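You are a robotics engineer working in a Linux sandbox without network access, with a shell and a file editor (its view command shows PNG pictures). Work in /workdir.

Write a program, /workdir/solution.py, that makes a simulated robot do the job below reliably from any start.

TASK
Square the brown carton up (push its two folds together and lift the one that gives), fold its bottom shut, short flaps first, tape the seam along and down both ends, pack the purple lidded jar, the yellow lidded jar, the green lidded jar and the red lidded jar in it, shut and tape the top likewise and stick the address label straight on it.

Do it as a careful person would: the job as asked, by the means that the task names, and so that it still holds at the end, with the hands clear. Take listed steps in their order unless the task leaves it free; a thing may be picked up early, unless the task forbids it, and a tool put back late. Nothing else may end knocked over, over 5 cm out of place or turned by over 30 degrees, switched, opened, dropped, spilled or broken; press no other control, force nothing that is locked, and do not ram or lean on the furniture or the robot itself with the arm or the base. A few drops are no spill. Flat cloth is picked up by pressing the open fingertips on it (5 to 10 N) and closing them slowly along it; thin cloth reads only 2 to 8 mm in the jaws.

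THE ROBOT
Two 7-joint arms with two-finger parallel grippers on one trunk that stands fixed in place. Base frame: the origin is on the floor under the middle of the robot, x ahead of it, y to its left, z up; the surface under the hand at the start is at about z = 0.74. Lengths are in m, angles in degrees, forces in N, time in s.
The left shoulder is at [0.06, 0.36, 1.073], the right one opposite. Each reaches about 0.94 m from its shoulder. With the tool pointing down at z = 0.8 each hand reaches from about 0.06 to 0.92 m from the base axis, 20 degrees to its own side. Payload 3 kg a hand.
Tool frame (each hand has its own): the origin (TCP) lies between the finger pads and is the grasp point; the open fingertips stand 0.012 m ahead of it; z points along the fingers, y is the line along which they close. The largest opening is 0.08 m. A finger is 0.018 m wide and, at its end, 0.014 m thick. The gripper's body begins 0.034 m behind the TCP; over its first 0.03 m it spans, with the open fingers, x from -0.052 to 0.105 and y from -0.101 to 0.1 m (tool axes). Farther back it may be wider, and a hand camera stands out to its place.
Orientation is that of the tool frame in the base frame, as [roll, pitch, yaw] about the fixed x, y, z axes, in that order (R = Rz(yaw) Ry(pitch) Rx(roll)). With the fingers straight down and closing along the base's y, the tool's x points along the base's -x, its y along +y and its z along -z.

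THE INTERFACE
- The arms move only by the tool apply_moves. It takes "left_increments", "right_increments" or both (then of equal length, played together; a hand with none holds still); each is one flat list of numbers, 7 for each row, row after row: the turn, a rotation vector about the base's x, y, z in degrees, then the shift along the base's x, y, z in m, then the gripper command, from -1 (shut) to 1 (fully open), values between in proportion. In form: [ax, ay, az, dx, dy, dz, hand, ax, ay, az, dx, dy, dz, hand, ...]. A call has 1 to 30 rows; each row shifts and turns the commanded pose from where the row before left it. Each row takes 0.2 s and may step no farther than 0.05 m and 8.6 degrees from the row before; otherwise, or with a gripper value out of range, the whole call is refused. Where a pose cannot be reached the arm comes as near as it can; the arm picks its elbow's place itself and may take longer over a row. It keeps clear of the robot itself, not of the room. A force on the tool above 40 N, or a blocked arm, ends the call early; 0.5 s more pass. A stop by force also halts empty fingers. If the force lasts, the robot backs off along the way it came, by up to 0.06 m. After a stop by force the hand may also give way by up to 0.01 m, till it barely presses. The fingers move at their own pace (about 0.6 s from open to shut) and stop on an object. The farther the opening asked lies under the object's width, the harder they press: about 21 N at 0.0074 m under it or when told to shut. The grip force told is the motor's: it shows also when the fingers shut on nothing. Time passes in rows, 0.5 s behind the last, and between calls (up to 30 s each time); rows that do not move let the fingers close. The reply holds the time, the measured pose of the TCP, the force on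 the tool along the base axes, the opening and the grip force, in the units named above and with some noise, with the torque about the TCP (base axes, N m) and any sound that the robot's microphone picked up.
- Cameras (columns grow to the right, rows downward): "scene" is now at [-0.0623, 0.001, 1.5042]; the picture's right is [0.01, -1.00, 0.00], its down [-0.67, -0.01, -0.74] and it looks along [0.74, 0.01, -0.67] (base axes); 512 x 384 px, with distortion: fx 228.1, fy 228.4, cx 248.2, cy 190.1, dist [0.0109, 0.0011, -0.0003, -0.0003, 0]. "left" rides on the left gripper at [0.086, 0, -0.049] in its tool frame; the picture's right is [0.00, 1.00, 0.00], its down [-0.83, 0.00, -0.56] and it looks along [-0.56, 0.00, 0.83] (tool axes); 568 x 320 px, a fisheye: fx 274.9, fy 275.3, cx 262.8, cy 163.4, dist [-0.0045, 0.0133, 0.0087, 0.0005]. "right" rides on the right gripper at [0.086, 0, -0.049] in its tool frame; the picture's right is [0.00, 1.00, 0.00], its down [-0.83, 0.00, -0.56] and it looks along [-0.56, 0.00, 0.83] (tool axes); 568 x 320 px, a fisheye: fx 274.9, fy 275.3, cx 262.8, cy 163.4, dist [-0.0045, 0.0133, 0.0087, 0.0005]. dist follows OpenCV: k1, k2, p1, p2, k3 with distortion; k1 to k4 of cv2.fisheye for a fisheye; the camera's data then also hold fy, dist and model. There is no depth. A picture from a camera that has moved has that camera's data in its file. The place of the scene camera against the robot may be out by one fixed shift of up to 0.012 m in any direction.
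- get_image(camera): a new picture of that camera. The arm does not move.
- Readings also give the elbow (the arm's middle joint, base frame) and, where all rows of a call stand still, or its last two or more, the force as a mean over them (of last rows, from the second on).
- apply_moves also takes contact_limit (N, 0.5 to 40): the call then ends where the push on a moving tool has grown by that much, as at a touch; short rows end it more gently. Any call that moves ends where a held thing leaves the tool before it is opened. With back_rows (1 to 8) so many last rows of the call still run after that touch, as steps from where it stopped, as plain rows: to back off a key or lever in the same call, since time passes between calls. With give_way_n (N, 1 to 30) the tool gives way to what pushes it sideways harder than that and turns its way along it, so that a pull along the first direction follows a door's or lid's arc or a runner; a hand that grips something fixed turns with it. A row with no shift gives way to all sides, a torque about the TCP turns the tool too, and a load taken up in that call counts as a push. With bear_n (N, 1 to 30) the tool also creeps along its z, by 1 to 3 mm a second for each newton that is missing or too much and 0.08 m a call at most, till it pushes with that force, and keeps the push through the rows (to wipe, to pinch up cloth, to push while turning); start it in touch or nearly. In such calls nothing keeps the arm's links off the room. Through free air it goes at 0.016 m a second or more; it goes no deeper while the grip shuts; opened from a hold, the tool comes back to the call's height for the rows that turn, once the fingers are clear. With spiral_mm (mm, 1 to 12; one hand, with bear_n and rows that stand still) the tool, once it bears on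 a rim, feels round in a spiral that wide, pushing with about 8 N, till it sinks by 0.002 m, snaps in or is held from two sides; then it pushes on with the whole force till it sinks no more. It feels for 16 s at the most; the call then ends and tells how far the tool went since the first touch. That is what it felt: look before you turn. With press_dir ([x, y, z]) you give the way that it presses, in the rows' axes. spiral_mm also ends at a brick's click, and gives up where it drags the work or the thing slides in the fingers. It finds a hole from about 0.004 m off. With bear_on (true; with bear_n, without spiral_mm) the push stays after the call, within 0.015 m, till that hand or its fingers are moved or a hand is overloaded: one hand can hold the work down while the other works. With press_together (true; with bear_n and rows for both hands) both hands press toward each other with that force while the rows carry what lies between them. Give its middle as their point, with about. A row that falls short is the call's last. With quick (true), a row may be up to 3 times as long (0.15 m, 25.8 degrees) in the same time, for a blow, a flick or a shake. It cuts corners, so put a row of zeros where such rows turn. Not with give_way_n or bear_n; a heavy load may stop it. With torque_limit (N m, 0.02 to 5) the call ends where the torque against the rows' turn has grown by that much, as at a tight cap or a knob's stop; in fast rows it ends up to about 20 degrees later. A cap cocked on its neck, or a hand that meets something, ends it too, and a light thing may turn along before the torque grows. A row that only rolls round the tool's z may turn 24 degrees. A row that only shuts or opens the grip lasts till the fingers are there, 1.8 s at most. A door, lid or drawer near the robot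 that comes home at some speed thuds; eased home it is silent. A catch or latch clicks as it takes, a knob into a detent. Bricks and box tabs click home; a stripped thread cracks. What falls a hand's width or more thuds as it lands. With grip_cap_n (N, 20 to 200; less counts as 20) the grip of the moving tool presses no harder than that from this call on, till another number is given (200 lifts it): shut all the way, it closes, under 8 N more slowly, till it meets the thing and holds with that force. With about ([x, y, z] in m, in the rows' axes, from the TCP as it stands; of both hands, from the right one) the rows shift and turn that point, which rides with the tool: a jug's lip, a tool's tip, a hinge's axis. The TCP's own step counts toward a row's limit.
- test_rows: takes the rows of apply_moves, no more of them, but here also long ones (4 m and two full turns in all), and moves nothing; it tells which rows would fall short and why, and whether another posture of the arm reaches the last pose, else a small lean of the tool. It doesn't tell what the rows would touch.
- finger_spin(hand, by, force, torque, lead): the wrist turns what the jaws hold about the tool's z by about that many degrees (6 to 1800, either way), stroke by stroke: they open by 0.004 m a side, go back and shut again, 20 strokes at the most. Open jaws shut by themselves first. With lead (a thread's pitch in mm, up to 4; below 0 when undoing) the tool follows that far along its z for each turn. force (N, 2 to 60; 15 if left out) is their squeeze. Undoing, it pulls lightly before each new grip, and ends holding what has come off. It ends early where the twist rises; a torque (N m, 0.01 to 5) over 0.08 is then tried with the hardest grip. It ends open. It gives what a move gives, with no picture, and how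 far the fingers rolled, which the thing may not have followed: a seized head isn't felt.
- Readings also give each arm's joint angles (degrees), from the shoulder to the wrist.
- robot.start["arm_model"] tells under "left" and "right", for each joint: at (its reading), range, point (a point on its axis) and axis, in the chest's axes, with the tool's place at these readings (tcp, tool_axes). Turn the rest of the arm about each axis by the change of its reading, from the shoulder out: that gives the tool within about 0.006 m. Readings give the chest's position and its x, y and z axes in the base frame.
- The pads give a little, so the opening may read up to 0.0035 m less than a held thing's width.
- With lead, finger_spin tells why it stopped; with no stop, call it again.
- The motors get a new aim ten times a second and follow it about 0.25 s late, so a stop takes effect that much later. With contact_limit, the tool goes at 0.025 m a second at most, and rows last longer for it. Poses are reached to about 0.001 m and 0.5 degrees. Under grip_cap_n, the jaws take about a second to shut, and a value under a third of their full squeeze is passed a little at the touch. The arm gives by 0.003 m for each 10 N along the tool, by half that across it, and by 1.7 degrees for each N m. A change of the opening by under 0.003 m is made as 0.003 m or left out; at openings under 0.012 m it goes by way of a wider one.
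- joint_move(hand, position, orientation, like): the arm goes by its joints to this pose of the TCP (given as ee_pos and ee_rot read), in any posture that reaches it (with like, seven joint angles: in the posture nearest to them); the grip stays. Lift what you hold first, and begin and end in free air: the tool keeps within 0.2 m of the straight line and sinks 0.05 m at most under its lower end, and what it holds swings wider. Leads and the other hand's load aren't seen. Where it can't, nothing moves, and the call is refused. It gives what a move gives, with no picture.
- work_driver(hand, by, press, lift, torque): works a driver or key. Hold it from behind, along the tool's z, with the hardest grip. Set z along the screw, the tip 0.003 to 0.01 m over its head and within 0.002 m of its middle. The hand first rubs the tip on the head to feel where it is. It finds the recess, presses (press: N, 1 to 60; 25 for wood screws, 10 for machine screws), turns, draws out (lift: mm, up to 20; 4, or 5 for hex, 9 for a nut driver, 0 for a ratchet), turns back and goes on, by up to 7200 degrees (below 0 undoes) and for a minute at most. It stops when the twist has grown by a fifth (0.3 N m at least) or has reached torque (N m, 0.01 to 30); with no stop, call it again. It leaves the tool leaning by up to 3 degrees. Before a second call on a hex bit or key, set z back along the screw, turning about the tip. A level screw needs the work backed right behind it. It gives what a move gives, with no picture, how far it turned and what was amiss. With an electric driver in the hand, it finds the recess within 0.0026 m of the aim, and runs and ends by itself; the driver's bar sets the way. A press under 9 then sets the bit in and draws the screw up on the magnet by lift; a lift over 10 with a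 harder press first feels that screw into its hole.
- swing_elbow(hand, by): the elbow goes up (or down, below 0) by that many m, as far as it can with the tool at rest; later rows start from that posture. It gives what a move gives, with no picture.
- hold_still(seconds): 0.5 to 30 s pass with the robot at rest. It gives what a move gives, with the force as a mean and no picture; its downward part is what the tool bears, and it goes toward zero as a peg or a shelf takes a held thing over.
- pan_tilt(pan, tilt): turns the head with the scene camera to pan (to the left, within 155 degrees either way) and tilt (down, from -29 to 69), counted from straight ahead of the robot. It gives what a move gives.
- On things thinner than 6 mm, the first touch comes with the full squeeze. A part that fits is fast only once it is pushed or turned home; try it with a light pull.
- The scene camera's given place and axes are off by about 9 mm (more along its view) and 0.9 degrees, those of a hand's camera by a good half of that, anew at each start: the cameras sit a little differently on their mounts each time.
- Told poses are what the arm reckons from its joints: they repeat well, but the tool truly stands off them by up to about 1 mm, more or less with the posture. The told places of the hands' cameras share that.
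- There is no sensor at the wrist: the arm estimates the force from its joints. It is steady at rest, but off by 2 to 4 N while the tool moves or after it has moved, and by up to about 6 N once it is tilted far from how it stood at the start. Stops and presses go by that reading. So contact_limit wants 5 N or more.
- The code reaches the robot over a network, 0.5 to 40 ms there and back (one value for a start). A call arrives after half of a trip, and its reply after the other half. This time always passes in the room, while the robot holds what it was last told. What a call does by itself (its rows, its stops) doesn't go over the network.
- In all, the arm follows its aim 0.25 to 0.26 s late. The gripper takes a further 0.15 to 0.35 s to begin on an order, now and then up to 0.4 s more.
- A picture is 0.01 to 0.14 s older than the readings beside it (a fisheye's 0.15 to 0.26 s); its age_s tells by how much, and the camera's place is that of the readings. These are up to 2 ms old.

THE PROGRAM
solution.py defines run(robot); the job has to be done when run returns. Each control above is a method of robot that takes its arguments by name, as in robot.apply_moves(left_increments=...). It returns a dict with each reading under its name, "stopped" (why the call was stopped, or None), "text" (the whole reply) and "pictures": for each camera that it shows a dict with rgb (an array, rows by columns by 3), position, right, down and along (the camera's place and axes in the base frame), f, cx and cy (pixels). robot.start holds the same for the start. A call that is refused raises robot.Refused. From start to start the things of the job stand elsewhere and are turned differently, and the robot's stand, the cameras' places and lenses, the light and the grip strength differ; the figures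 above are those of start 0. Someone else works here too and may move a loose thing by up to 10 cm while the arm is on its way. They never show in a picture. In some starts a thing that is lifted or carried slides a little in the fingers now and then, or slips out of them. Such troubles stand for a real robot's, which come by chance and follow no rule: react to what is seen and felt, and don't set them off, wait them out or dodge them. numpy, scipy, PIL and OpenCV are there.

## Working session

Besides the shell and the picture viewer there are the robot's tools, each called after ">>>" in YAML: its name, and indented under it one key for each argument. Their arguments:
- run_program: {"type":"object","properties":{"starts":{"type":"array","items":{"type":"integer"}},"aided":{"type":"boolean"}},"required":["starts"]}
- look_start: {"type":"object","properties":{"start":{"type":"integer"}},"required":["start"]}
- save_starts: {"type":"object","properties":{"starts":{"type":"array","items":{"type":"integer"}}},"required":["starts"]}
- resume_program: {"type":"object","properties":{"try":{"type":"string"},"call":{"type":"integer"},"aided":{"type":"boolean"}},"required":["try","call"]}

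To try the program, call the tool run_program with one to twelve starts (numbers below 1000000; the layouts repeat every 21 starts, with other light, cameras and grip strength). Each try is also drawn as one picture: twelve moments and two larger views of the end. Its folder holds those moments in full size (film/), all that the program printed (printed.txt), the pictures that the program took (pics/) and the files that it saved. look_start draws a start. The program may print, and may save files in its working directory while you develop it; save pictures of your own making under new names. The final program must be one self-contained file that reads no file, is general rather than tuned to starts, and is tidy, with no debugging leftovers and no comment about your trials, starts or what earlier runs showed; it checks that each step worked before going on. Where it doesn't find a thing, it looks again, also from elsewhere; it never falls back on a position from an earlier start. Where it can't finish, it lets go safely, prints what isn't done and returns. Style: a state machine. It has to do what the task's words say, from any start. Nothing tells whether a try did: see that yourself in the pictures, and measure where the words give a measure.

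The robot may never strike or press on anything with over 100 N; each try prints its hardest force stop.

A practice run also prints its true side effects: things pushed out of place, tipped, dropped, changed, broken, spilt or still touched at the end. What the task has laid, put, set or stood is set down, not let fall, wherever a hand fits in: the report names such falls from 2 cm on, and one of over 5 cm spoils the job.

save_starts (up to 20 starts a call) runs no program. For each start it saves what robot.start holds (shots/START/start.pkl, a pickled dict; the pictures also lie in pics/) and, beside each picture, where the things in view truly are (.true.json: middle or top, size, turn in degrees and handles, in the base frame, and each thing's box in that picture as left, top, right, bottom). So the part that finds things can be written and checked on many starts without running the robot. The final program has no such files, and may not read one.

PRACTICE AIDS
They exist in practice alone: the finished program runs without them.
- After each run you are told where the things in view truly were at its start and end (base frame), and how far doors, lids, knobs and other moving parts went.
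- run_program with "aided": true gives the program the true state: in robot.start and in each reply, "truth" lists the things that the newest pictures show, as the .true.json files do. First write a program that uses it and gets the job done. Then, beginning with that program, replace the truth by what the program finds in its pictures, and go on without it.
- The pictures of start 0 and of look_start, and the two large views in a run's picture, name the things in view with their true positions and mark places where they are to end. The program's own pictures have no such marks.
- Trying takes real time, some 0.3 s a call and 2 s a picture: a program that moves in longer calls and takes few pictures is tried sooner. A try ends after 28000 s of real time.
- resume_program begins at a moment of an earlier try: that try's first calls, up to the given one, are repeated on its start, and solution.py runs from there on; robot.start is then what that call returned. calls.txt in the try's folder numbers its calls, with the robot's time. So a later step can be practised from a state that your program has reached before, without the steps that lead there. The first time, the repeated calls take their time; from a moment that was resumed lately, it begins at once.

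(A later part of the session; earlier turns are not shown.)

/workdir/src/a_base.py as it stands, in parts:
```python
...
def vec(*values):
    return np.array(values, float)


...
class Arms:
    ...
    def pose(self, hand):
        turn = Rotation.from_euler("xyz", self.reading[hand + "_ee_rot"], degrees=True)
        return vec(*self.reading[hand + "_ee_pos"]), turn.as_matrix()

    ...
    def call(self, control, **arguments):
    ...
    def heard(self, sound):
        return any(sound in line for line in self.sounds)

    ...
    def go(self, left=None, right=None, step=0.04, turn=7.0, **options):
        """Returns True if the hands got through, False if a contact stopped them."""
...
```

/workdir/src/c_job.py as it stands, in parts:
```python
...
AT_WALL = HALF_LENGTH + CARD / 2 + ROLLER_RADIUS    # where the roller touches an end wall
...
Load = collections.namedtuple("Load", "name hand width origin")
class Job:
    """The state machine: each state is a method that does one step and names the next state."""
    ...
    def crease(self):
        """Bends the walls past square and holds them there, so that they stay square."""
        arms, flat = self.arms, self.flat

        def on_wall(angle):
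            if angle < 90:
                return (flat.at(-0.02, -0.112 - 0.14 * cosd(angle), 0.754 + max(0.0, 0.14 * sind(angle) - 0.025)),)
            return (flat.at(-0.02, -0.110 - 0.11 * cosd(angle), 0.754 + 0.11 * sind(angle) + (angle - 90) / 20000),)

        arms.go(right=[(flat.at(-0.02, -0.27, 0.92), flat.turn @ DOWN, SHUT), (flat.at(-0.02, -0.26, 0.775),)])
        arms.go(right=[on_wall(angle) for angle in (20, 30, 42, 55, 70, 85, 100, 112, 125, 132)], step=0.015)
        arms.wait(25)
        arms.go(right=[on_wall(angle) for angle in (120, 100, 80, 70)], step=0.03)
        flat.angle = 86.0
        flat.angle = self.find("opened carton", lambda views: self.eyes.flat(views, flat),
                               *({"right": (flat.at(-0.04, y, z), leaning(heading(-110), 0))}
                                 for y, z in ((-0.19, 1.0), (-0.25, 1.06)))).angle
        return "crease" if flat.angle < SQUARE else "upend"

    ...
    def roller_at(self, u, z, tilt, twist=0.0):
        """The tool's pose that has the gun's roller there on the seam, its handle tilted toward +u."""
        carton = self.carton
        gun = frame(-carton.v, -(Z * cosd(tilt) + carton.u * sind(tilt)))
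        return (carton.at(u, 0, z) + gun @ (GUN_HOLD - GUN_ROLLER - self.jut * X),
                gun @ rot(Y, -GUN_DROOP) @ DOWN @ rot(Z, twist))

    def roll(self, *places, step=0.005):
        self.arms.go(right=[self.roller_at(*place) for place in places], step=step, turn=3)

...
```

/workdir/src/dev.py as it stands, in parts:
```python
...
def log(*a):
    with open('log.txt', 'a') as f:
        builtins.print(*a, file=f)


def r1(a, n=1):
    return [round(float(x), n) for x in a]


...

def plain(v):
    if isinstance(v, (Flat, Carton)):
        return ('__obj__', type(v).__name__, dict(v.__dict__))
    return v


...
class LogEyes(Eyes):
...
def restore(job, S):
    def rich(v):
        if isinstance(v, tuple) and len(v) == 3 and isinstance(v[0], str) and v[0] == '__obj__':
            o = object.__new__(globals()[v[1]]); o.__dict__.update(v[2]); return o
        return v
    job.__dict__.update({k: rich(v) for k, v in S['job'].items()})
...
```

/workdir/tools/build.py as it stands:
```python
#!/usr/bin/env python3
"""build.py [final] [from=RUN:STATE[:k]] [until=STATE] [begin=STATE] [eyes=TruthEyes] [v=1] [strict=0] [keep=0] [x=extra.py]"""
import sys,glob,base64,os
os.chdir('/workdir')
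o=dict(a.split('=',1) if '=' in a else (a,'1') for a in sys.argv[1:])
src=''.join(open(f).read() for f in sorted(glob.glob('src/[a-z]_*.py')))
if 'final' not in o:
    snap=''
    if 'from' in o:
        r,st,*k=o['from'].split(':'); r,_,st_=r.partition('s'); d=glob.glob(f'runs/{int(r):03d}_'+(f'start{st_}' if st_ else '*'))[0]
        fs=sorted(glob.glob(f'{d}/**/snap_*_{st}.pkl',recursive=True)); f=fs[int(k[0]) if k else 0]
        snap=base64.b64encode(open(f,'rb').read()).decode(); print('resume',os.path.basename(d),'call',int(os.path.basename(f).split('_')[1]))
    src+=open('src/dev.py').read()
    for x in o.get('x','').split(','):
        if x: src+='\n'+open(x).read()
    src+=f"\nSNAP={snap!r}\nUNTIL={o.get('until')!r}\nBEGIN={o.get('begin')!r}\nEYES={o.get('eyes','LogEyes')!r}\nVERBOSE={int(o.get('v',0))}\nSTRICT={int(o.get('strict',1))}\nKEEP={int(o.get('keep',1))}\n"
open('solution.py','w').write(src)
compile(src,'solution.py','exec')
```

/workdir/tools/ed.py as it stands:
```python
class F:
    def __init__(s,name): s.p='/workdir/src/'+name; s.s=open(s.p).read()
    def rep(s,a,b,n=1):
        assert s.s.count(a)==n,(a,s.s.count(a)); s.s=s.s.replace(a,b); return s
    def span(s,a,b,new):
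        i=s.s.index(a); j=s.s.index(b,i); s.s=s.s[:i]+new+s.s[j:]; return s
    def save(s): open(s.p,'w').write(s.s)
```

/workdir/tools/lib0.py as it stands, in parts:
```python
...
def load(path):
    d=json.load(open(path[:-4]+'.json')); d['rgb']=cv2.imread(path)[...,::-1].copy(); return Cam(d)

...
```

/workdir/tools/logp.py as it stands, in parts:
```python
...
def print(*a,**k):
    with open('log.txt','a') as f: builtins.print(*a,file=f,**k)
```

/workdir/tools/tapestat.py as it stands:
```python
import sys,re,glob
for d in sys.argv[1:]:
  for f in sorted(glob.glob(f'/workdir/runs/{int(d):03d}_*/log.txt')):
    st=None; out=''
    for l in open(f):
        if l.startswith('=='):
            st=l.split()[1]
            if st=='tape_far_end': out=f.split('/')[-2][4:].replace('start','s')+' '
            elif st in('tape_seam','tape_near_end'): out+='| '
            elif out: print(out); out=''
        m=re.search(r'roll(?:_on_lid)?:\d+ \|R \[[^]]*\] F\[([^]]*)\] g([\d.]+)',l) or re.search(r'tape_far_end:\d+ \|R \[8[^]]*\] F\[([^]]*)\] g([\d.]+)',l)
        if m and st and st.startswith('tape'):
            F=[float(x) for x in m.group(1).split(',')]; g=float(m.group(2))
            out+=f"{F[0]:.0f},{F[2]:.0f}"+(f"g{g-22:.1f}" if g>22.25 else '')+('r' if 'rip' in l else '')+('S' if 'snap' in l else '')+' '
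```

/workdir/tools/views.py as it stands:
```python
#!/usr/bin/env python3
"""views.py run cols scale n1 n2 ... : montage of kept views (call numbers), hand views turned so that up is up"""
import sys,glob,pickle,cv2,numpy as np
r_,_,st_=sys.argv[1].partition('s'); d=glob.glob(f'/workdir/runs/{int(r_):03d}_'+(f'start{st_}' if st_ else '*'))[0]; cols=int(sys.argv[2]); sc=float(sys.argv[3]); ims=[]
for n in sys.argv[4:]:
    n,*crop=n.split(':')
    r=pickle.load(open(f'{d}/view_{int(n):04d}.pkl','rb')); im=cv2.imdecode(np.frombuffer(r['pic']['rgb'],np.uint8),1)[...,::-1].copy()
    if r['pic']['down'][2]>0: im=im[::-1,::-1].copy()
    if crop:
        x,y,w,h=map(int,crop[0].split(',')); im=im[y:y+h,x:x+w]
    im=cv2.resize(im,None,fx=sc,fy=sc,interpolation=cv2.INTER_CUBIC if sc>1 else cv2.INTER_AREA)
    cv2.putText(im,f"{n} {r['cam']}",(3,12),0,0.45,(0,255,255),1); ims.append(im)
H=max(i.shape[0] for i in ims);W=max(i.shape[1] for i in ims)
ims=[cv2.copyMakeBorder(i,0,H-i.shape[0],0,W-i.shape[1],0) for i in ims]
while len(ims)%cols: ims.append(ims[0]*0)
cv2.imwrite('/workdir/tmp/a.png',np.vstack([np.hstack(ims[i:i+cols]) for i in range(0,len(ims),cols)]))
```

```bash
cd /workdir; grep -h FLAT runs/062_*/log.txt | grep "angle [89]"; grep -h FLAT runs/060_*/log.txt | grep "angle [6-9][0-9]\|angle 1[0-9][0-9]"; cd tools; python3 - <<'EOF'
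from ed import F
f=F('dev.py')
f.rep("def plain(v):\n","def plain(v):\n    if isinstance(v, Load):\n        return ('__load__', *v)\n")
f.rep("    def rich(v):\n","    def rich(v):\n        if isinstance(v, tuple) and len(v) == 5 and isinstance(v[0], str) and v[0] == '__load__':\n            return Load(*v[1:])\n")
f.save()
EOF
cd ..; python3 tools/views.py 62s14 1 1.4 66
```

```text
   FLAT [615,0] yaw -0.3 angle 89 score [[0.36]] ERR [0.4,-1.1,-0.3]
   FLAT [615,2] yaw -0.7 angle 91 score [[0.39]] ERR [-0.8,0.7,-0.7]
   FLAT [616,0] yaw -0.3 angle 90 score [[0.36]] ERR [-0.3,-0.6,-0.3]
   FLAT [614,-2] yaw -0.9 angle 92 score [[0.39]] ERR [0.3,-2.5,-0.9]
   FLAT [615,0] yaw 0.7 angle 93 score [[0.39]] ERR [1.5,-1.8,-1.3]
   FLAT [614,-1] yaw -0.2 angle 91 score [[0.44]] ERR [0.1,-0.8,-1.2]
   FLAT [615,-3] yaw -1.5 angle 92 score [[0.33]] ERR [1.3,-3.5,-1.5]
   FLAT [613,-1] yaw -0.5 angle 91 score [[0.43]] ERR [1.3,-2.8,-0.5]
   FLAT [613,-2] yaw 1.0 angle 91 score [[0.44]] ERR [-0.4,-3.1,0.0]
   FLAT [615,-1] yaw -0.3 angle 92 score [[0.41]] ERR [0.6,-3.9,-0.3]
   FLAT [616,-3] yaw -0.2 angle 92 score [[0.41]] ERR [0.8,-4.2,-0.2]
```

View /workdir/tmp/a.png

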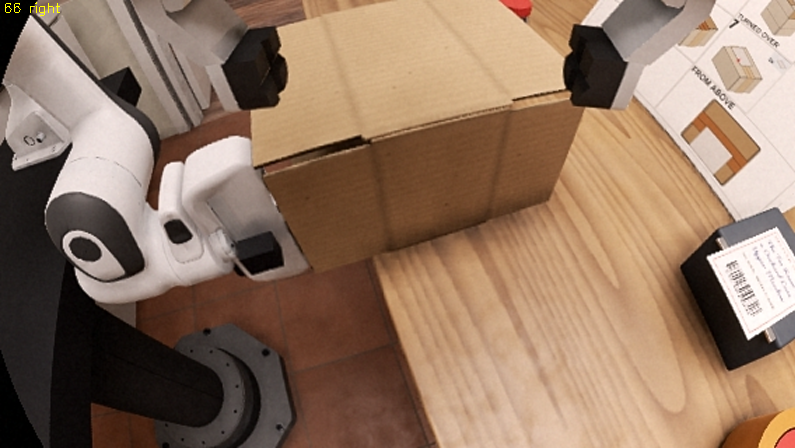

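```bash
cd /workdir/tools; python3 - <<'EOF'
from ed import F
F('c_job.py').rep("for y, z in ((-0.19, 1.0), (-0.25, 1.06))","for y, z in ((-0.16, 1.05), (-0.25, 1.0))").save()
EOF
cd ..; python3 tools/build.py strict=0
```

```text
(no output)
```

>>> run_program:
  starts: [14,15,30]
  aided: true

```text
start 14: the program ran to its end; ended at 433 s after 255 calls; force stops 0; side effects: none; picture: runs/063_start14/film.png
truly, at the start (base frame, m): brown carton middle [0.728, 0.019, 0.742], turned -101.0 degrees; purple lidded jar middle [0.762, 0.29, 0.782], turned -98.0 degrees; brown carton inside top [0.684, 0.028, 0.813], turned -101.0 degrees; yellow lidded jar middle [0.762, 0.2, 0.782], turned -80.0 degrees; green lidded jar middle [0.848, 0.29, 0.782], turned -85.0 degrees; red lidded jar middle [0.848, 0.2, 0.782], turned -102.0 degrees; address label middle [0.85, -0.278, 0.815], turned -96.0 degrees; brown carton back wall middle [0.7, -0.118, 0.751], turned to 178.0 degrees (shut 90.0, open 0.0); brown carton back bottom flap middle [0.615, -0.101, 0.751], turned to 0.0 degrees (shut 90.0, open 0.0); brown carton back top flap middle [0.784, -0.136, 0.751], turned to 0.0 degrees (shut 90.0, open 0.0); brown carton front bottom flap middle [0.643, 0.036, 0.742], turned to 0.0 degrees (shut 90.0, open 0.0); brown carton left wall middle [0.733, 0.043, 0.748], turned to 2.0 degrees (shut 90.0, open 0.0); brown carton left bottom flap middle [0.652, 0.06, 0.748], turned to 0.0 degrees (shut 90.0, open 0.0); brown carton front top flap middle [0.812, 0.001, 0.742], turned to 0.0 degrees (shut 90.0, open 0.0); brown carton left top flap middle [0.813, 0.027, 0.748], turned to 0.0 degrees (shut 90.0, open 0.0); parcel board middle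 [0.805, 0.245, 0.745], turned -90.0 degrees
truly, at the end (base frame, m): brown carton middle [0.639, -0.149, 0.861], turned -5.0 degrees; purple lidded jar middle [0.762, 0.29, 0.782], turned -98.0 degrees; brown carton inside top [0.645, -0.078, 0.906], turned -5.0 degrees; yellow lidded jar middle [0.762, 0.2, 0.782], turned -80.0 degrees; green lidded jar middle [0.848, 0.29, 0.782], turned -85.0 degrees; red lidded jar middle [0.848, 0.2, 0.782], turned -102.0 degrees; address label middle [0.85, -0.278, 0.815], turned -96.0 degrees; brown carton front bottom flap middle [0.641, -0.121, 0.934], turned to 52.4 degrees (shut 90.0, open 0.0); brown carton left bottom flap middle [0.587, -0.074, 0.909], turned to 88.4 degrees (shut 90.0, open 0.0); brown carton left wall middle [0.551, -0.069, 0.861], turned to 88.0 degrees (shut 90.0, open 0.0); brown carton back bottom flap middle [0.654, -0.035, 0.934], turned to 52.5 degrees (shut 90.0, open 0.0); brown carton right bottom flap middle [0.709, -0.083, 0.909], turned to 88.4 degrees (shut 90.0, open 0.0); brown carton front top flap middle [0.639, -0.149, 0.775], turned to 1.4 degrees (shut 90.0, open 0.0); brown carton left top flap middle [0.551, -0.069, 0.779], turned to 0.0 degrees (shut 90.0, open 0.0); brown carton right wall middle [0.744, -0.087, 0.861], turned to 88.0 degrees (shut 90.0, open 0.0); brown carton back wall middle [0.656, -0.007, 0.861], turned to 92.0 degrees (shut 90.0, open 0.0)
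truly, parts that move: brown carton back wall turns from 90 (shut) to 0 (open) degrees: 178 at the start, 47 to 178 on the way, 92 at the end; brown carton back bottom flap turns from 90 (shut) to 0 (open) degrees: 0 at the start, -88.3 to 90.6 on the way, 52.5 at the end; brown carton back top flap turns from 90 (shut) to 0 (open) degrees: 0 at the start, -1.6 to 1.1 on the way, 0.3 at the end; brown carton front bottom flap turns from 90 (shut) to 0 (open) degrees: 0 at the start, -90.6 to 90.3 on the way, 52.4 at the end; brown carton left wall turns from 90 (shut) to 0 (open) degrees: 2 at the start, 2 to 89.1 on the way, 88 at the end; brown carton left bottom flap turns from 90 (shut) to 0 (open) degrees: 0 at the start, 0 to 102.9 on the way, 88.4 at the end; brown carton front top flap turns from 90 (shut) to 0 (open) degrees: 0 at the start, -1.3 to 5.8 on the way, 1.4 at the end; brown carton left top flap turns from 90 (shut) to 0 (open) degrees: 0 at the start, 0 to 0 on the way, 0 at the end
Setback in tape_far_end: stopped in row 4 (right hand): the held thing left the tool; the commanded pose is now the measured one
Setback in take_gun: the tape gun is not to be seen
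Setback in take_gun: the tape gun is not to be seen
Setback in take_gun: the tape gun is not to be seen
Setback in take_gun: the tape gun is not to be seen
Setback in take_gun: the tape gun is not to be seen
Not done: shutting and taping the bottom; packing the purple jar; packing the yellow jar; packing the green jar; packing the red jar; shutting and taping the top; putting the tape gun back; sticking the label on straight

start 15: the program ran to its end; ended at 999 s after 508 calls; force stops 0; side effects: none; picture: runs/063_start15/film.png
truly, at the start (base frame, m): brown carton middle [0.723, 0.021, 0.742], turned -97.0 degrees; purple lidded jar middle [0.756, 0.284, 0.782], turned -88.0 degrees; brown carton inside top [0.678, 0.027, 0.813], turned -97.0 degrees; yellow lidded jar middle [0.772, 0.195, 0.782], turned -70.0 degrees; green lidded jar middle [0.84, 0.3, 0.782], turned -75.0 degrees; red lidded jar middle [0.857, 0.211, 0.782], turned -92.0 degrees; address label middle [0.852, -0.296, 0.815], turned -89.0 degrees; brown carton back bottom flap middle [0.619, -0.106, 0.751], turned to 0.0 degrees (shut 90.0, open 0.0); brown carton back wall middle [0.704, -0.117, 0.751], turned to 178.0 degrees (shut 90.0, open 0.0); brown carton front bottom flap middle [0.637, 0.033, 0.742], turned to 0.0 degrees (shut 90.0, open 0.0); brown carton back top flap middle [0.79, -0.129, 0.751], turned to 0.0 degrees (shut 90.0, open 0.0); brown carton left bottom flap middle [0.644, 0.057, 0.748], turned to 0.0 degrees (shut 90.0, open 0.0); parcel board middle [0.806, 0.248, 0.745], turned -80.0 degrees; brown carton left wall middle [0.726, 0.046, 0.748], turned to 2.0 degrees (shut 90.0, open 0.0); brown carton front top flap middle [0.808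, 0.01, 0.742], turned to 0.0 degrees (shut 90.0, open 0.0); brown carton left top flap middle [0.808, 0.036, 0.748], turned to 0.0 degrees (shut 90.0, open 0.0)
truly, at the end (base frame, m): brown carton middle [0.633, -0.15, 0.792], turned 172.0 degrees; address label middle [0.635, -0.107, 0.845], turned -98.0 degrees; brown carton front top flap middle [0.638, -0.114, 0.843], turned to 90.3 degrees (shut 90.0, open 0.0); brown carton right top flap middle [0.58, -0.068, 0.839], turned to 89.9 degrees (shut 90.0, open 0.0); brown carton right wall middle [0.545, -0.064, 0.792], turned to 87.3 degrees (shut 90.0, open 0.0); brown carton left top flap middle [0.701, -0.089, 0.839], turned to 89.9 degrees (shut 90.0, open 0.0); brown carton back top flap middle [0.643, -0.042, 0.843], turned to 90.2 degrees (shut 90.0, open 0.0); brown carton left wall middle [0.736, -0.092, 0.792], turned to 87.3 degrees (shut 90.0, open 0.0); brown carton back wall middle [0.648, -0.007, 0.792], turned to 92.7 degrees (shut 90.0, open 0.0); red tape gun middle [0.758, -0.442, 0.769], turned -1.0 degrees; parcel board middle [0.806, 0.248, 0.745], turned -80.0 degrees
truly, parts that move: brown carton back bottom flap turns from 90 (shut) to 0 (open) degrees: 0 at the start, -89.2 to 90.4 on the way, 90 at the end; brown carton back wall turns from 90 (shut) to 0 (open) degrees: 178 at the start, 46.6 to 178 on the way, 92.7 at the end; brown carton front bottom flap turns from 90 (shut) to 0 (open) degrees: 0 at the start, -90.4 to 90.3 on the way, 90 at the end; brown carton back top flap turns from 90 (shut) to 0 (open) degrees: 0 at the start, -118.6 to 90.5 on the way, 90.2 at the end; brown carton left bottom flap turns from 90 (shut) to 0 (open) degrees: 0 at the start, 0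 to 102.3 on the way, 89.7 at the end; brown carton left wall turns from 90 (shut) to 0 (open) degrees: 2 at the start, 2 to 90 on the way, 87.3 at the end; brown carton front top flap turns from 90 (shut) to 0 (open) degrees: 0 at the start, -117.9 to 90.3 on the way, 90.3 at the end; brown carton left top flap turns from 90 (shut) to 0 (open) degrees: 0 at the start, -102.5 to 100.7 on the way, 89.9 at the end
Setback in take_jar: stopped in row 3 (left hand): the held thing left the tool; the commanded pose is now the measured one

start 30: the program ran to its end; ended at 962 s after 485 calls; force stops 0; side effects: none; picture: runs/063_start30/film.png
truly, at the start (base frame, m): brown carton middle [0.727, 0.029, 0.742], turned -88.0 degrees; purple lidded jar middle [0.76, 0.312, 0.782], turned -96.0 degrees; brown carton inside top [0.683, 0.028, 0.813], turned -88.0 degrees; yellow lidded jar middle [0.763, 0.222, 0.782], turned -78.0 degrees; green lidded jar middle [0.846, 0.315, 0.782], turned -83.0 degrees; red lidded jar middle [0.849, 0.225, 0.782], turned -100.0 degrees; address label middle [0.818, -0.289, 0.815], turned -99.0 degrees; brown carton back bottom flap middle [0.646, -0.114, 0.751], turned to 0.0 degrees (shut 90.0, open 0.0); brown carton back wall middle [0.732, -0.111, 0.751], turned to 178.0 degrees (shut 90.0, open 0.0); parcel board middle [0.804, 0.269, 0.745], turned -88.0 degrees; brown carton front bottom flap middle [0.641, 0.026, 0.742], turned to 0.0 degrees (shut 90.0, open 0.0); brown carton left bottom flap middle [0.644, 0.051, 0.748], turned to 0.0 degrees (shut 90.0, open 0.0); brown carton back top flap middle [0.819, -0.108, 0.751], turned to 0.0 degrees (shut 90.0, open 0.0); brown carton left wall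 middle [0.726, 0.054, 0.748], turned to 2.0 degrees (shut 90.0, open 0.0); label feeder middle [0.844, -0.293, 0.777], turned -99.0 degrees; brown carton left top flap middle [0.809, 0.057, 0.748], turned to 0.0 degrees (shut 90.0, open 0.0)
truly, at the end (base frame, m): brown carton middle [0.636, -0.151, 0.792], turned 172.0 degrees; address label middle [0.639, -0.108, 0.845], turned -99.0 degrees; brown carton front top flap middle [0.641, -0.116, 0.843], turned to 90.3 degrees (shut 90.0, open 0.0); brown carton right top flap middle [0.583, -0.069, 0.839], turned to 89.9 degrees (shut 90.0, open 0.0); brown carton right wall middle [0.548, -0.065, 0.792], turned to 87.4 degrees (shut 90.0, open 0.0); brown carton left top flap middle [0.704, -0.09, 0.839], turned to 89.9 degrees (shut 90.0, open 0.0); brown carton back top flap middle [0.646, -0.043, 0.843], turned to 90.2 degrees (shut 90.0, open 0.0); brown carton left wall middle [0.739, -0.093, 0.792], turned to 87.4 degrees (shut 90.0, open 0.0); red tape gun middle [0.748, -0.433, 0.769], turned 9.0 degrees; brown carton back wall middle [0.651, -0.008, 0.792], turned to 92.6 degrees (shut 90.0, open 0.0); parcel board middle [0.804, 0.269, 0.745], turned -88.0 degrees; label feeder middle [0.844, -0.293, 0.777], turned -99.0 degrees
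truly, parts that move: brown carton back bottom flap turns from 90 (shut) to 0 (open) degrees: 0 at the start, -89.4 to 90.6 on the way, 90 at the end; brown carton back wall turns from 90 (shut) to 0 (open) degrees: 178 at the start, 46.8 to 178 on the way, 92.6 at the end; brown carton front bottom flap turns from 90 (shut) to 0 (open) degrees: 0 at the start, -90 to 90.3 on the way, 90 at the end; brown carton left bottom flap turns from 90 (shut) to 0 (open) degrees: 0 at the start, 0 to 104.6 on the way, 89.7 at the end; brown carton back top flap turns from 90 (shut) to 0 (open) degrees: 0 at the start, -118.2 to 90.3 on the way, 90.2 at the end; brown carton left wall turns from 90 (shut) to 0 (open) degrees: 2 at the start, 2 to 89.5 on the way, 87.4 at the end; brown carton left top flap turns from 90 (shut) to 0 (open) degrees: 0 at the start, -101.6 to 99.9 on the way, 89.9 at the end; brown carton right bottom flap turns from 90 (shut) to 0 (open) degrees: -0 at the start, -0 to 102.6 on the way, 89.7 at the end
```

```bash
cd /workdir; sed -n '/== take_gun/,$p' runs/063_start14/log.txt | head -34 | cut -c1-260; python3 tools/tapestat.py 63; grep -h jut runs/063*/log.txt; ls runs/063_start14/pics | tail -22 | tr '\n' ' '
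```

```text
== take_gun (after call 137)
138 t259 find:882 |R [599,-419,998] F[-0.2,-0.1,1.2] g79.9
   GUN [760,-443] yaw -6.3 score [[0.81]] 
141 t262 take_gun:1181 |R [709,-454,864] F[-0.1,0.4,-0.2] g50.0
   GUN [759,-443] yaw -6.4 score [[0.73]] ERR [1.5,-1.7,-0.4]
144 t265 take_gun:1186 |R [708,-453,814] F[0.6,-0.4,1.0] g50.0
145 t267 take_gun:1187 |R [709,-454,765] F[-0.4,0.0,3.0] g50.0
146 t269 grasp:850 |R [709,-454,764] F[0.0,-0.2,0.6] g22.0
147 t270 grasp:854 |R [709,-454,794] F[0.0,-0.5,-3.3] g22.0
148 t274 take_gun:1193 |R [709,-454,1013] F[-0.3,-0.4,-3.2] g22.0
== tape_far_end (after call 148)
149 t278 tape_far_end:1219 |R [649,-319,1118] F[0.0,0.7,-3.9] g22.0
150 t281 tape_far_end:1220 |R [823,-89,1047] F[-1.3,-0.1,-2.5] g22.0
151 t283 roll:1204 |R [809,-88,1050] F[1.9,-0.5,2.5] g22.1 T[-0.17,-0.56,-0.1] >> heard: thud
152 t286 roll:1204 |R [808,-88,1095] F[0.1,-0.8,-3.9] g22.5
153 t290 roll:1204 |R [814,-88,1058] F[-0.7,1.2,9.3] g22.0
154 t291 roll:1204 |R [809,-88,1053] F[1.8,0.8,7.3] g22.0
155 t293 roll:1204 |R [808,-87,1062] F[-1.8,0.9,0.2] g0.0 STOP stopped in row 4 (right hand): the held thing left the tool; the commanded pose is now the measured one
SETBACK tape_far_end stopped in row 4 (right hand): the held thing left the tool; the commanded pose is now the measured one
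   TRUTH carton[644,-150,861]y-5t90 purple[762,290,782]y-98t0 yellow[762,200,782]y-80t0 green[848,290,782]y-85t0 red[848,200,782]y-102t0 label[850,-278,815]y-96t0
== recover (after call 158)
159 t295 recover:804 |L [594,-73,932] F[-1.8,1.0,9.6] g79.9 |R [808,-87,1062] F[-2.0,0.9,0.3] g0.0
160 t296 withdraw:819 |L [594,-73,932] F[-1.7,1.2,9.6] g79.9 |R [808,-87,1062] F[-2.0,0.9,0.3] g12.1
161 t299 withdraw:825 |L [580,-71,1066] F[0.7,-0.3,-0.2] g79.9
162 t301 withdraw:827 |L [520,301,1050] F[1.0,-1.5,0.9] g79.9
163 t304 withdraw:827 |R [520,-300,1050] F[-0.3,-0.8,1.2] g12.1
== take_stock (after call 163)
164 t307 find:882 |L [631,15,1054] F[0.6,-0.1,-0.6] g79.9 |R [614,-164,1053] F[-0.3,-0.8,1.5] g79.7
   CARTON [648,-78] yaw -5.8 skew -1.1 [52,52,82,80] score [[0.38]] ERR [0.3,-0.1,-0.4]
== take_gun (after call 167)
168 t313 find:882 |R [601,-420,1000] F[0.3,0.4,1.4] g79.7
   GUN None score [[0.05]] 
171 t317 find:882 |R [661,-451,1079] F[-0.4,-1.6,1.2] g79.7
   GUN None score [[0.2]] 
s14 -1,-2 2,2 0,-4g0.5 -1,9 2,7 -2,0 
s15 -1,-4 7,-3g0.9r 7,-5g3.2r -0,-4r | 0,4 1,4r 0,3r 2,6r | 1,-5r -0,-4 -0,-4 -0,-4 -4,-3 -5,-4r -8,-2 -9,-4r -10,-4 -8,-2r -7,-4 -2,-4S 
s15 0,-3 7,-2g1.2r 10,-5g3.6r 1,-5r | 1,4 1,1r 0,2r 1,1r | -2,-4 -0,-3 -0,-3 0,-4 -3,-5r -7,-4 -10,-5 -10,-3r -9,-3 -10,-4r -12,-1rS -1,-4S 
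s30 -1,-5 5,-4g1.0 6,-6g3.5r -1,-6 | 0,1r -1,1r -0,-0r -1,-2r | -0,-4r -2,-6 -2,-6 -2,-3 -1,-5 -5,-4r -8,-5 -11,-4 -9,-3r -10,-4 -10,-4r -9,-3 -0,-6S 
s30 -2,-5 4,-4g0.8r 4,0g2.8r -1,-5 | -1,3 -0,3r -1,2r -0,-1r | -2,-5r -0,-4 -1,-4 -2,-4 -8,-5r -7,-3r -6,-4 -9,-4 -9,-3r -8,-4rS -2,-5S 
== tape_near_end (after call 161) jut 0.8 hang -4.0
== return_gun (after call 175) jut 0.8 hang -4.0
== tape_near_end (after call 435) jut 3.9 hang -4.6
== return_gun (after call 449) jut 3.9 hang -4.6
== tape_near_end (after call 161) jut 4.8 hang -6.1
== return_gun (after call 176) jut 4.8 hang -6.1
== tape_near_end (after call 413) jut 1.2 hang -5.1
== return_gun (after call 426) jut 1.2 hang -5.1
259_right.json 259_right.png 260_scene.json 260_scene.png 267_left.json 267_left.png 268_right.json 268_right.png 271_right.json 271_right.png 275_right.json 275_right.png 276_left.json 276_left.png 277_right.json 277_right.png 278_scene.json 278_scene.png 285_left.json 285_left.png 286_right.json 286_right.png 
```

```bash
cd /workdir; python3 tools/build.py from=63s14:tape_far_end until=tape_seam v=1; python3 tools/views.py 63s14 2 1.0 156 157 158
```

```text
resume 063_start14 call 148
```

View /workdir/tmp/a.png

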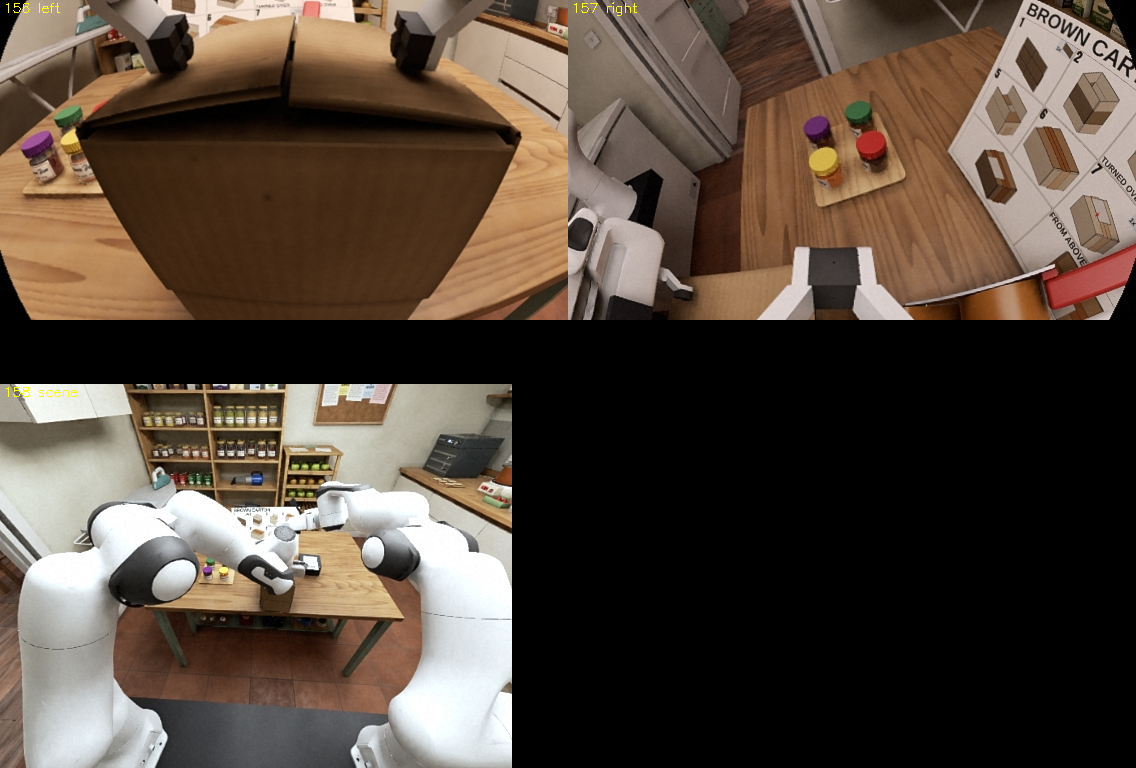

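>>> resume_program:
  try: "063_start14"
  call: 148
  aided: true

```text
start 14: the program ran to its end; ended at 289 s after 5 calls; force stops 0; side effects: jam carton back bottom is still touched; jam carton front bottom is still touched; tape gun is still touched; picture: runs/064_start14/film.png
truly, at the start (base frame, m): brown carton middle [0.728, 0.019, 0.742], turned -101.0 degrees; purple lidded jar middle [0.762, 0.29, 0.782], turned -98.0 degrees; brown carton inside top [0.684, 0.028, 0.813], turned -101.0 degrees; yellow lidded jar middle [0.762, 0.2, 0.782], turned -80.0 degrees; green lidded jar middle [0.848, 0.29, 0.782], turned -85.0 degrees; red lidded jar middle [0.848, 0.2, 0.782], turned -102.0 degrees; address label middle [0.85, -0.278, 0.815], turned -96.0 degrees; brown carton back wall middle [0.7, -0.118, 0.751], turned to 178.0 degrees (shut 90.0, open 0.0); brown carton back bottom flap middle [0.615, -0.101, 0.751], turned to 0.0 degrees (shut 90.0, open 0.0); brown carton back top flap middle [0.784, -0.136, 0.751], turned to 0.0 degrees (shut 90.0, open 0.0); brown carton front bottom flap middle [0.643, 0.036, 0.742], turned to 0.0 degrees (shut 90.0, open 0.0); brown carton left wall middle [0.733, 0.043, 0.748], turned to 2.0 degrees (shut 90.0, open 0.0); brown carton left bottom flap middle [0.652, 0.06, 0.748], turned to 0.0 degrees (shut 90.0, open 0.0); brown carton front top flap middle [0.812, 0.001, 0.742], turned to 0.0 degrees (shut 90.0, open 0.0); brown carton left top flap middle [0.813, 0.027, 0.748], turned to 0.0 degrees (shut 90.0, open 0.0); parcel board middle [0.805, 0.245, 0.745], turned -90.0 degrees
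truly, at the end (base frame, m): brown carton middle [0.643, -0.15, 0.861], turned -5.0 degrees; purple lidded jar middle [0.762, 0.29, 0.782], turned -98.0 degrees; brown carton inside top [0.649, -0.078, 0.906], turned -5.0 degrees; yellow lidded jar middle [0.762, 0.2, 0.782], turned -80.0 degrees; green lidded jar middle [0.848, 0.29, 0.782], turned -85.0 degrees; red lidded jar middle [0.848, 0.2, 0.782], turned -102.0 degrees; address label middle [0.85, -0.278, 0.815], turned -96.0 degrees; brown carton left bottom flap middle [0.591, -0.074, 0.908], turned to 90.0 degrees (shut 90.0, open 0.0); brown carton front bottom flap middle [0.646, -0.114, 0.912], turned to 90.3 degrees (shut 90.0, open 0.0); brown carton back bottom flap middle [0.658, -0.043, 0.912], turned to 90.3 degrees (shut 90.0, open 0.0); brown carton left wall middle [0.556, -0.07, 0.861], turned to 87.6 degrees (shut 90.0, open 0.0); red tape gun middle [0.795, -0.092, 1.08], turned 158.0 degrees; brown carton back wall middle [0.661, -0.007, 0.861], turned to 92.3 degrees (shut 90.0, open 0.0); brown carton right bottom flap middle [0.713, -0.083, 0.908], turned to 90.0 degrees (shut 90.0, open 0.0); brown carton left top flap middle [0.556, -0.07, 0.779], turned to 0.0 degrees (shut 90.0, open 0.0); brown carton right wall middle [0.749, -0.087, 0.861], turned to 87.6 degrees (shut 90.0, open 0.0)
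truly, parts that move: brown carton back wall turns from 90 (shut) to 0 (open) degrees: 178 at the start, 47 to 178 on the way, 92.3 at the end; brown carton back bottom flap turns from 90 (shut) to 0 (open) degrees: 0 at the start, -88.3 to 90.6 on the way, 90.3 at the end; brown carton back top flap turns from 90 (shut) to 0 (open) degrees: 0 at the start, -1.6 to 1.1 on the way, -0 at the end; brown carton front bottom flap turns from 90 (shut) to 0 (open) degrees: 0 at the start, -90.6 to 90.3 on the way, 90.3 at the end; brown carton left wall turns from 90 (shut) to 0 (open) degrees: 2 at the start, 2 to 133 on the way, 87.6 at the end; brown carton left bottom flap turns from 90 (shut) to 0 (open) degrees: 0 at the start, 0 to 102.9 on the way, 90 at the end; brown carton front top flap turns from 90 (shut) to 0 (open) degrees: 0 at the start, -1.3 to 6.5 on the way, 2.2 at the end; brown carton left top flap turns from 90 (shut) to 0 (open) degrees: 0 at the start, 0 to 0 on the way, 0 at the end
```

```bash
cd /workdir; cat runs/064_start14/log.txt | cut -c1-200; grep -h "thud" runs/*/log.txt | cut -c1-170 | head -20; grep -l thud runs/*/log.txt; grep -c "== tape_far_end" runs/*/log.txt | awk -F: '{s+=$2} END{print s}'; grep -h "== take_jar" runs/*/log.txt | wc -l
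```

```text
== tape_far_end (after call 148)
149 t278 tape_far_end:1219 |R [649,-319,1118] F[-0.3,0.5,-4.1] g22.0 q[-12,16,-4,107,70,94,71]
150 t282 tape_far_end:1220 |R [823,-89,1047] F[-1.2,-0.1,-2.9] g22.0 q[4,49,6,66,76,71,74]
151 t283 roll:1204 |R [810,-89,1048] F[5.3,-1.0,-3.0] g23.0 q[4,45,7,73,77,69,76] T[-0.28,-1.21,-0.24]
152 t286 roll:1204 |R [811,-90,1095] F[5.9,-1.6,-4.7] g25.6 q[4,42,6,71,76,70,87] T[-0.29,-1.28,-0.3] >> heard: rip, rip
153 t289 roll:1204 |R [781,-85,1134] F[-0.6,0.4,-3.3] g22.0 q[5,34,5,79,77,70,74] >> heard: rip
== tape_seam (after call 153)
198 t320 turn_over:566 |L [684,16,824] F[0.1,0.2,-3.6] g80.1 |R [626,-182,824] F[-1.4,0.4,-2.5] g80.1 >> heard: thud, thud
199 t321 turn_over:567 |L [696,60,973] F[1.5,0.7,-2.3] g80.1 |R [613,-225,973] F[-0.5,0.0,-3.7] g80.1 >> heard: thud
125 t208 tape:848 |R [706,-450,1035] F[1.2,-1.5,0.4] g0.0 >> heard: thud STOP stopped in row 5 (right hand): the held thing left the tool; the commanded pose is now the m
153 t259 tape:859 |L [689,-33,939] F[0.8,0.3,-2.9] g49.9 >> heard: snap, thud, thud
153 t260 roll:574 |R [803,-97,1130] F[0.7,2.6,-2.3] g0.0 >> heard: snap, thud STOP stopped in row 10 (right hand): the held thing left the tool; the commanded pose is now
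151 t283 roll:1204 |R [809,-88,1050] F[1.9,-0.5,2.5] g22.1 T[-0.17,-0.56,-0.1] >> heard: thud
runs/032_start0/log.txt
runs/036_start0/log.txt
runs/037_start0/log.txt
runs/058_start1/log.txt
runs/063_start14/log.txt
32
59
```

```bash
cd /workdir; cat > exp/b2.py <<'EOF'
def gun_rel(self):
    P = self.arms.robot; P.fresh = set()
    self.arms.call('get_image', camera='right')
    if 'red tape gun' not in P.fresh:
        return None
    p, R = self.arms.pose('right')
    return r1(1000 * (vec(*P.things['red tape gun']['centre']) - p), None)

def tape_far_end(self):
    global KEEP
    KEEP = 0
    arms = self.arms
    arms.go(right=(vec(0.65, -0.32, 1.12), self.roller_at(0, 0, 15)[1]))
    arms.go(right=[self.roller_at(AT_WALL + 0.02, 0.04, 5), self.roller_at(AT_WALL + 0.012, -0.05, 5)], step=0.03)
    log('   REL', gun_rel(self), arms.reading['right_gripper_force'])
    for i in range(60):
        arms.sounds.clear()
        self.roll((AT_WALL - 0.003, -0.05, 5), (AT_WALL - 0.003, -0.05, 5, 6), (AT_WALL - 0.003, -0.05, 5, 13))
        self.roll((AT_WALL - 0.003, -0.05, 5), (AT_WALL + 0.012, -0.05, 5))
        if i % 3 == 2 or arms.heard('thud'):
            log('   REL', i, gun_rel(self))
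        if arms.heard('thud'):
            break
    raise Halt
Job.tape_far_end = tape_far_end
EOF
python3 tools/build.py from=63s14:tape_far_end x=exp/b2.py
```

```text
resume 063_start14 call 148
```

>>> resume_program:
  try: "063_start14"
  call: 148
  aided: true

```text
start 14: the program ran to its end; ended at 411 s after 74 calls; force stops 0; side effects: jam carton back bottom is still touched; jam carton front bottom is still touched; tape gun is still touched; picture: runs/065_start14/film.png
truly, at the start (base frame, m): brown carton middle [0.728, 0.019, 0.742], turned -101.0 degrees; purple lidded jar middle [0.762, 0.29, 0.782], turned -98.0 degrees; brown carton inside top [0.684, 0.028, 0.813], turned -101.0 degrees; yellow lidded jar middle [0.762, 0.2, 0.782], turned -80.0 degrees; green lidded jar middle [0.848, 0.29, 0.782], turned -85.0 degrees; red lidded jar middle [0.848, 0.2, 0.782], turned -102.0 degrees; address label middle [0.85, -0.278, 0.815], turned -96.0 degrees; brown carton back wall middle [0.7, -0.118, 0.751], turned to 178.0 degrees (shut 90.0, open 0.0); brown carton back bottom flap middle [0.615, -0.101, 0.751], turned to 0.0 degrees (shut 90.0, open 0.0); brown carton back top flap middle [0.784, -0.136, 0.751], turned to 0.0 degrees (shut 90.0, open 0.0); brown carton front bottom flap middle [0.643, 0.036, 0.742], turned to 0.0 degrees (shut 90.0, open 0.0); brown carton left wall middle [0.733, 0.043, 0.748], turned to 2.0 degrees (shut 90.0, open 0.0); brown carton left bottom flap middle [0.652, 0.06, 0.748], turned to 0.0 degrees (shut 90.0, open 0.0); brown carton front top flap middle [0.812, 0.001, 0.742], turned to 0.0 degrees (shut 90.0, open 0.0); brown carton left top flap middle [0.813, 0.027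, 0.748], turned to 0.0 degrees (shut 90.0, open 0.0); parcel board middle [0.805, 0.245, 0.745], turned -90.0 degrees
truly, at the end (base frame, m): brown carton middle [0.643, -0.15, 0.861], turned -5.0 degrees; purple lidded jar middle [0.762, 0.29, 0.782], turned -98.0 degrees; brown carton inside top [0.649, -0.079, 0.906], turned -5.0 degrees; yellow lidded jar middle [0.762, 0.2, 0.782], turned -80.0 degrees; green lidded jar middle [0.848, 0.29, 0.782], turned -85.0 degrees; red lidded jar middle [0.848, 0.2, 0.782], turned -102.0 degrees; address label middle [0.85, -0.278, 0.815], turned -96.0 degrees; brown carton left bottom flap middle [0.591, -0.075, 0.909], turned to 89.5 degrees (shut 90.0, open 0.0); brown carton front bottom flap middle [0.646, -0.115, 0.916], turned to 83.2 degrees (shut 90.0, open 0.0); brown carton back bottom flap middle [0.658, -0.043, 0.916], turned to 83.5 degrees (shut 90.0, open 0.0); brown carton left wall middle [0.556, -0.07, 0.861], turned to 87.5 degrees (shut 90.0, open 0.0); brown carton back wall middle [0.661, -0.007, 0.861], turned to 92.5 degrees (shut 90.0, open 0.0); brown carton right bottom flap middle [0.713, -0.083, 0.909], turned to 89.5 degrees (shut 90.0, open 0.0); brown carton left top flap middle [0.556, -0.07, 0.779], turned to 0.0 degrees (shut 90.0, open 0.0); brown carton right wall middle [0.749, -0.087, 0.861], turned to 87.5 degrees (shut 90.0, open 0.0); red tape gun middle [0.806, -0.106, 0.892], turned 173.0 degrees
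truly, parts that move: brown carton back wall turns from 90 (shut) to 0 (open) degrees: 178 at the start, 92.3 to 178 on the way, 92.5 at the end; brown carton back bottom flap turns from 90 (shut) to 0 (open) degrees: 0 at the start, 0 to 90.3 on the way, 83.5 at the end; brown carton back top flap turns from 90 (shut) to 0 (open) degrees: 0 at the start, 0 to 0 on the way, 0 at the end; brown carton front bottom flap turns from 90 (shut) to 0 (open) degrees: 0 at the start, 0 to 90.3 on the way, 83.2 at the end; brown carton left wall turns from 90 (shut) to 0 (open) degrees: 2 at the start, 2 to 87.7 on the way, 87.5 at the end; brown carton left bottom flap turns from 90 (shut) to 0 (open) degrees: 0 at the start, 0 to 90 on the way, 89.5 at the end; brown carton front top flap turns from 90 (shut) to 0 (open) degrees: 0 at the start, 0 to 0 on the way, 0 at the end; brown carton left top flap turns from 90 (shut) to 0 (open) degrees: 0 at the start, 0 to 0 on the way, 0 at the end
```

```bash
cd /workdir; L=$(ls -d runs/* | tail -1)/log.txt; grep "REL\|heard\|STOP" $L | cut -c1-150; sed -n 5,12p $L | cut -c1-150; tail -5 $L | cut -c1-150
```

```text
   REL [12, -7, -52] 39.9
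   REL 2 [11, -6, -63]
   REL 5 [10, -5, -71]
   REL 8 [8, -8, -84]
   REL 11 [7, -13, -95]
   REL 14 [5, -18, -109]
   REL 17 [3, -20, -122]
   REL 20 [2, -20, -134]
   REL 23 [1, -13, -148]
   REL 26 [0, -12, -160]
219 t411 roll:1204 |R [810,-88,1055] F[0.8,0.1,5.1] g0.0 STOP stopped in row 8 (right hand): the held thing left the tool; the commanded pose is now t
152 t284 roll:1204 |R [811,-89,1048] F[6.9,-0.9,-2.9] g25.6 T[-0.29,-1.27,-0.23]
153 t286 roll:1204 |R [823,-89,1047] F[-2.2,0.0,-3.5] g22.0
154 t288 roll:1204 |R [810,-89,1048] F[5.7,0.7,-2.5] g25.6 T[-0.28,-1.31,-0.18]
155 t290 roll:1204 |R [823,-89,1046] F[-1.7,1.3,-3.1] g22.0
156 t292 roll:1204 |R [811,-90,1048] F[5.8,0.4,-2.7] g25.6 T[-0.44,-1.38,-0.15]
157 t294 roll:1204 |R [823,-90,1047] F[-0.6,1.2,-2.9] g22.0
   REL 2 [11, -6, -63]
159 t297 roll:1204 |R [811,-89,1048] F[5.9,-0.3,-3.0] g25.6 T[-0.26,-1.38,-0.07]
217 t406 roll:1204 |R [809,-89,1050] F[2.0,0.3,7.7] g22.1
218 t408 roll:1204 |R [823,-90,1050] F[-0.1,0.3,8.2] g21.8 T[-0.37,0.56,-0.08]
219 t411 roll:1204 |R [810,-88,1055] F[0.8,0.1,5.1] g0.0 STOP stopped in row 8 (right hand): the held thing left the tool; the commanded pose is now t
SETBACK tape_far_end stopped in row 8 (right hand): the held thing left the tool; the commanded pose is now the measured one
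   TRUTH carton[643,-150,861]y-5t90 purple[762,290,782]y-98t0 yellow[762,200,782]y-80t0 green[848,290,782]y-85t0 red[848,200,782]y-102t0 label[850,-27
```

```bash
cd /workdir; ls runs/063_start14/ | grep view | tail -22 | tr '\n' ' '; python3 tools/views.py 63s14 2 1.0 166 167 170 173; python3 - <<'EOF'
import pickle,glob
for f in sorted(glob.glob('/workdir/runs/063_start14/view_*.pkl'))[-45:]:
    r=pickle.load(open(f,'rb'))
    for t in r['truth'] or []:
        if 'gun' in t['name']: print(r['n'],r['cam'],{k:v for k,v in t.items() if k not in('box',)})
EOF
```

```text
view_0201.pkl view_0204.pkl view_0207.pkl view_0208.pkl view_0209.pkl view_0210.pkl view_0217.pkl view_0218.pkl view_0221.pkl view_0224.pkl view_0225.pkl view_0226.pkl view_0227.pkl view_0234.pkl view_0235.pkl view_0238.pkl view_0241.pkl view_0242.pkl view_0243.pkl view_0244.pkl view_0251.pkl view_0252.pkl 143 right {'name': 'red tape gun', 'centre': [0.758, -0.441, 0.769], 'size': [0.307, 0.125, 0.058], 'yaw': -6.0, 'tilt': 0, 'foot_top_z': [0.74, 0.798], 'handles': [[0.663, -0.449, 0.769]]}
```

View /workdir/tmp/a.png

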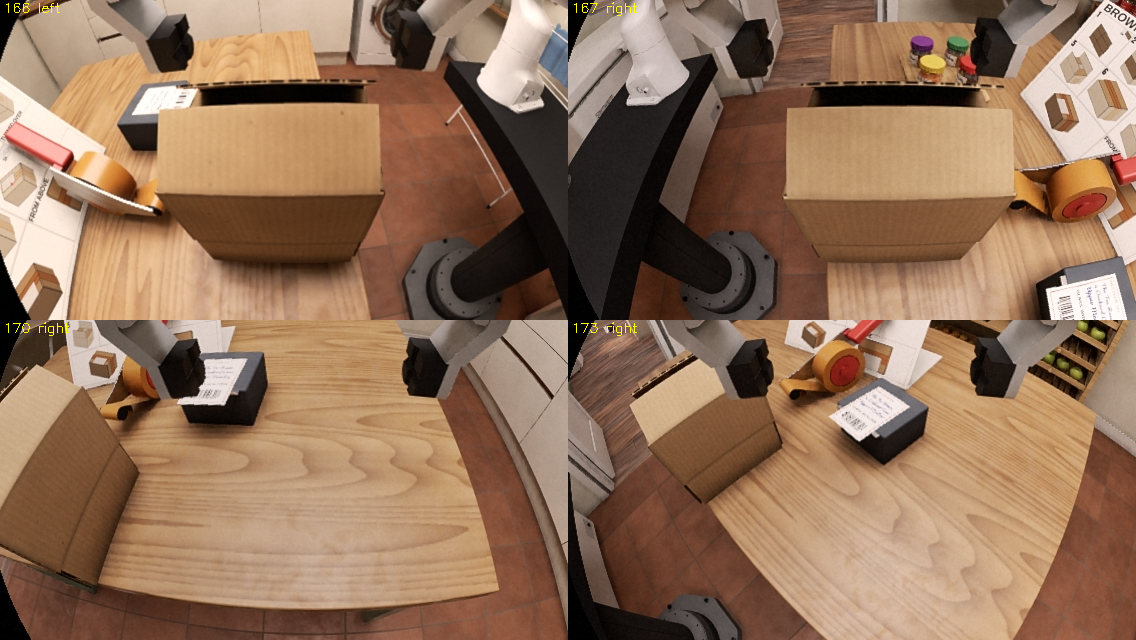

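```bash
cd /workdir; cat > exp/b3.py <<'EOF'
exec(open('/workdir/exp/b2.py').read().split('def tape_far_end')[0]) if 0 else None
def gun_rel(self):
    P = self.arms.robot; P.fresh = set()
    self.arms.call('get_image', camera='right')
    if 'red tape gun' not in P.fresh:
        return None
    p, R = self.arms.pose('right')
    return r1(1000 * (vec(*P.things['red tape gun']['centre']) - p), None)

def tape_far_end(self):
    global KEEP
    KEEP = 0
    arms = self.arms
    for i in range(60):
        arms.sounds.clear()
        arms.go(right=(vec(0.65, -0.32, 1.12), self.roller_at(0, 0, 15)[1]))
        arms.go(right=[self.roller_at(AT_WALL + 0.02, 0.04, 5), self.roller_at(AT_WALL + 0.012, -0.05, 5)], step=0.03)
        if i % 2 == 0:
            rel = gun_rel(self)
            log('   REL', i, rel)
            if rel and rel[2] < -52:
                self.jut = (-52 - rel[2]) / 1000
        self.roll((AT_WALL - 0.003, -0.05, 5), (AT_WALL - 0.003, -0.05, 5, 6))
        self.roll((AT_WALL + 0.002, -0.05, 5), (AT_WALL + 0.002, -0.002, 5), step=0.01)
        self.roll((AT_WALL + 0.002, 0.016, 5), (AT_WALL - 0.005, 0.04, 5), (0.088, 0.05, 3), step=0.01)
        if arms.heard('thud') or self.jut > 0.07:
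            break
    raise Halt
Job.tape_far_end = tape_far_end
EOF
python3 tools/build.py from=63s14:tape_far_end x=exp/b3.py
```

```text
resume 063_start14 call 148
```

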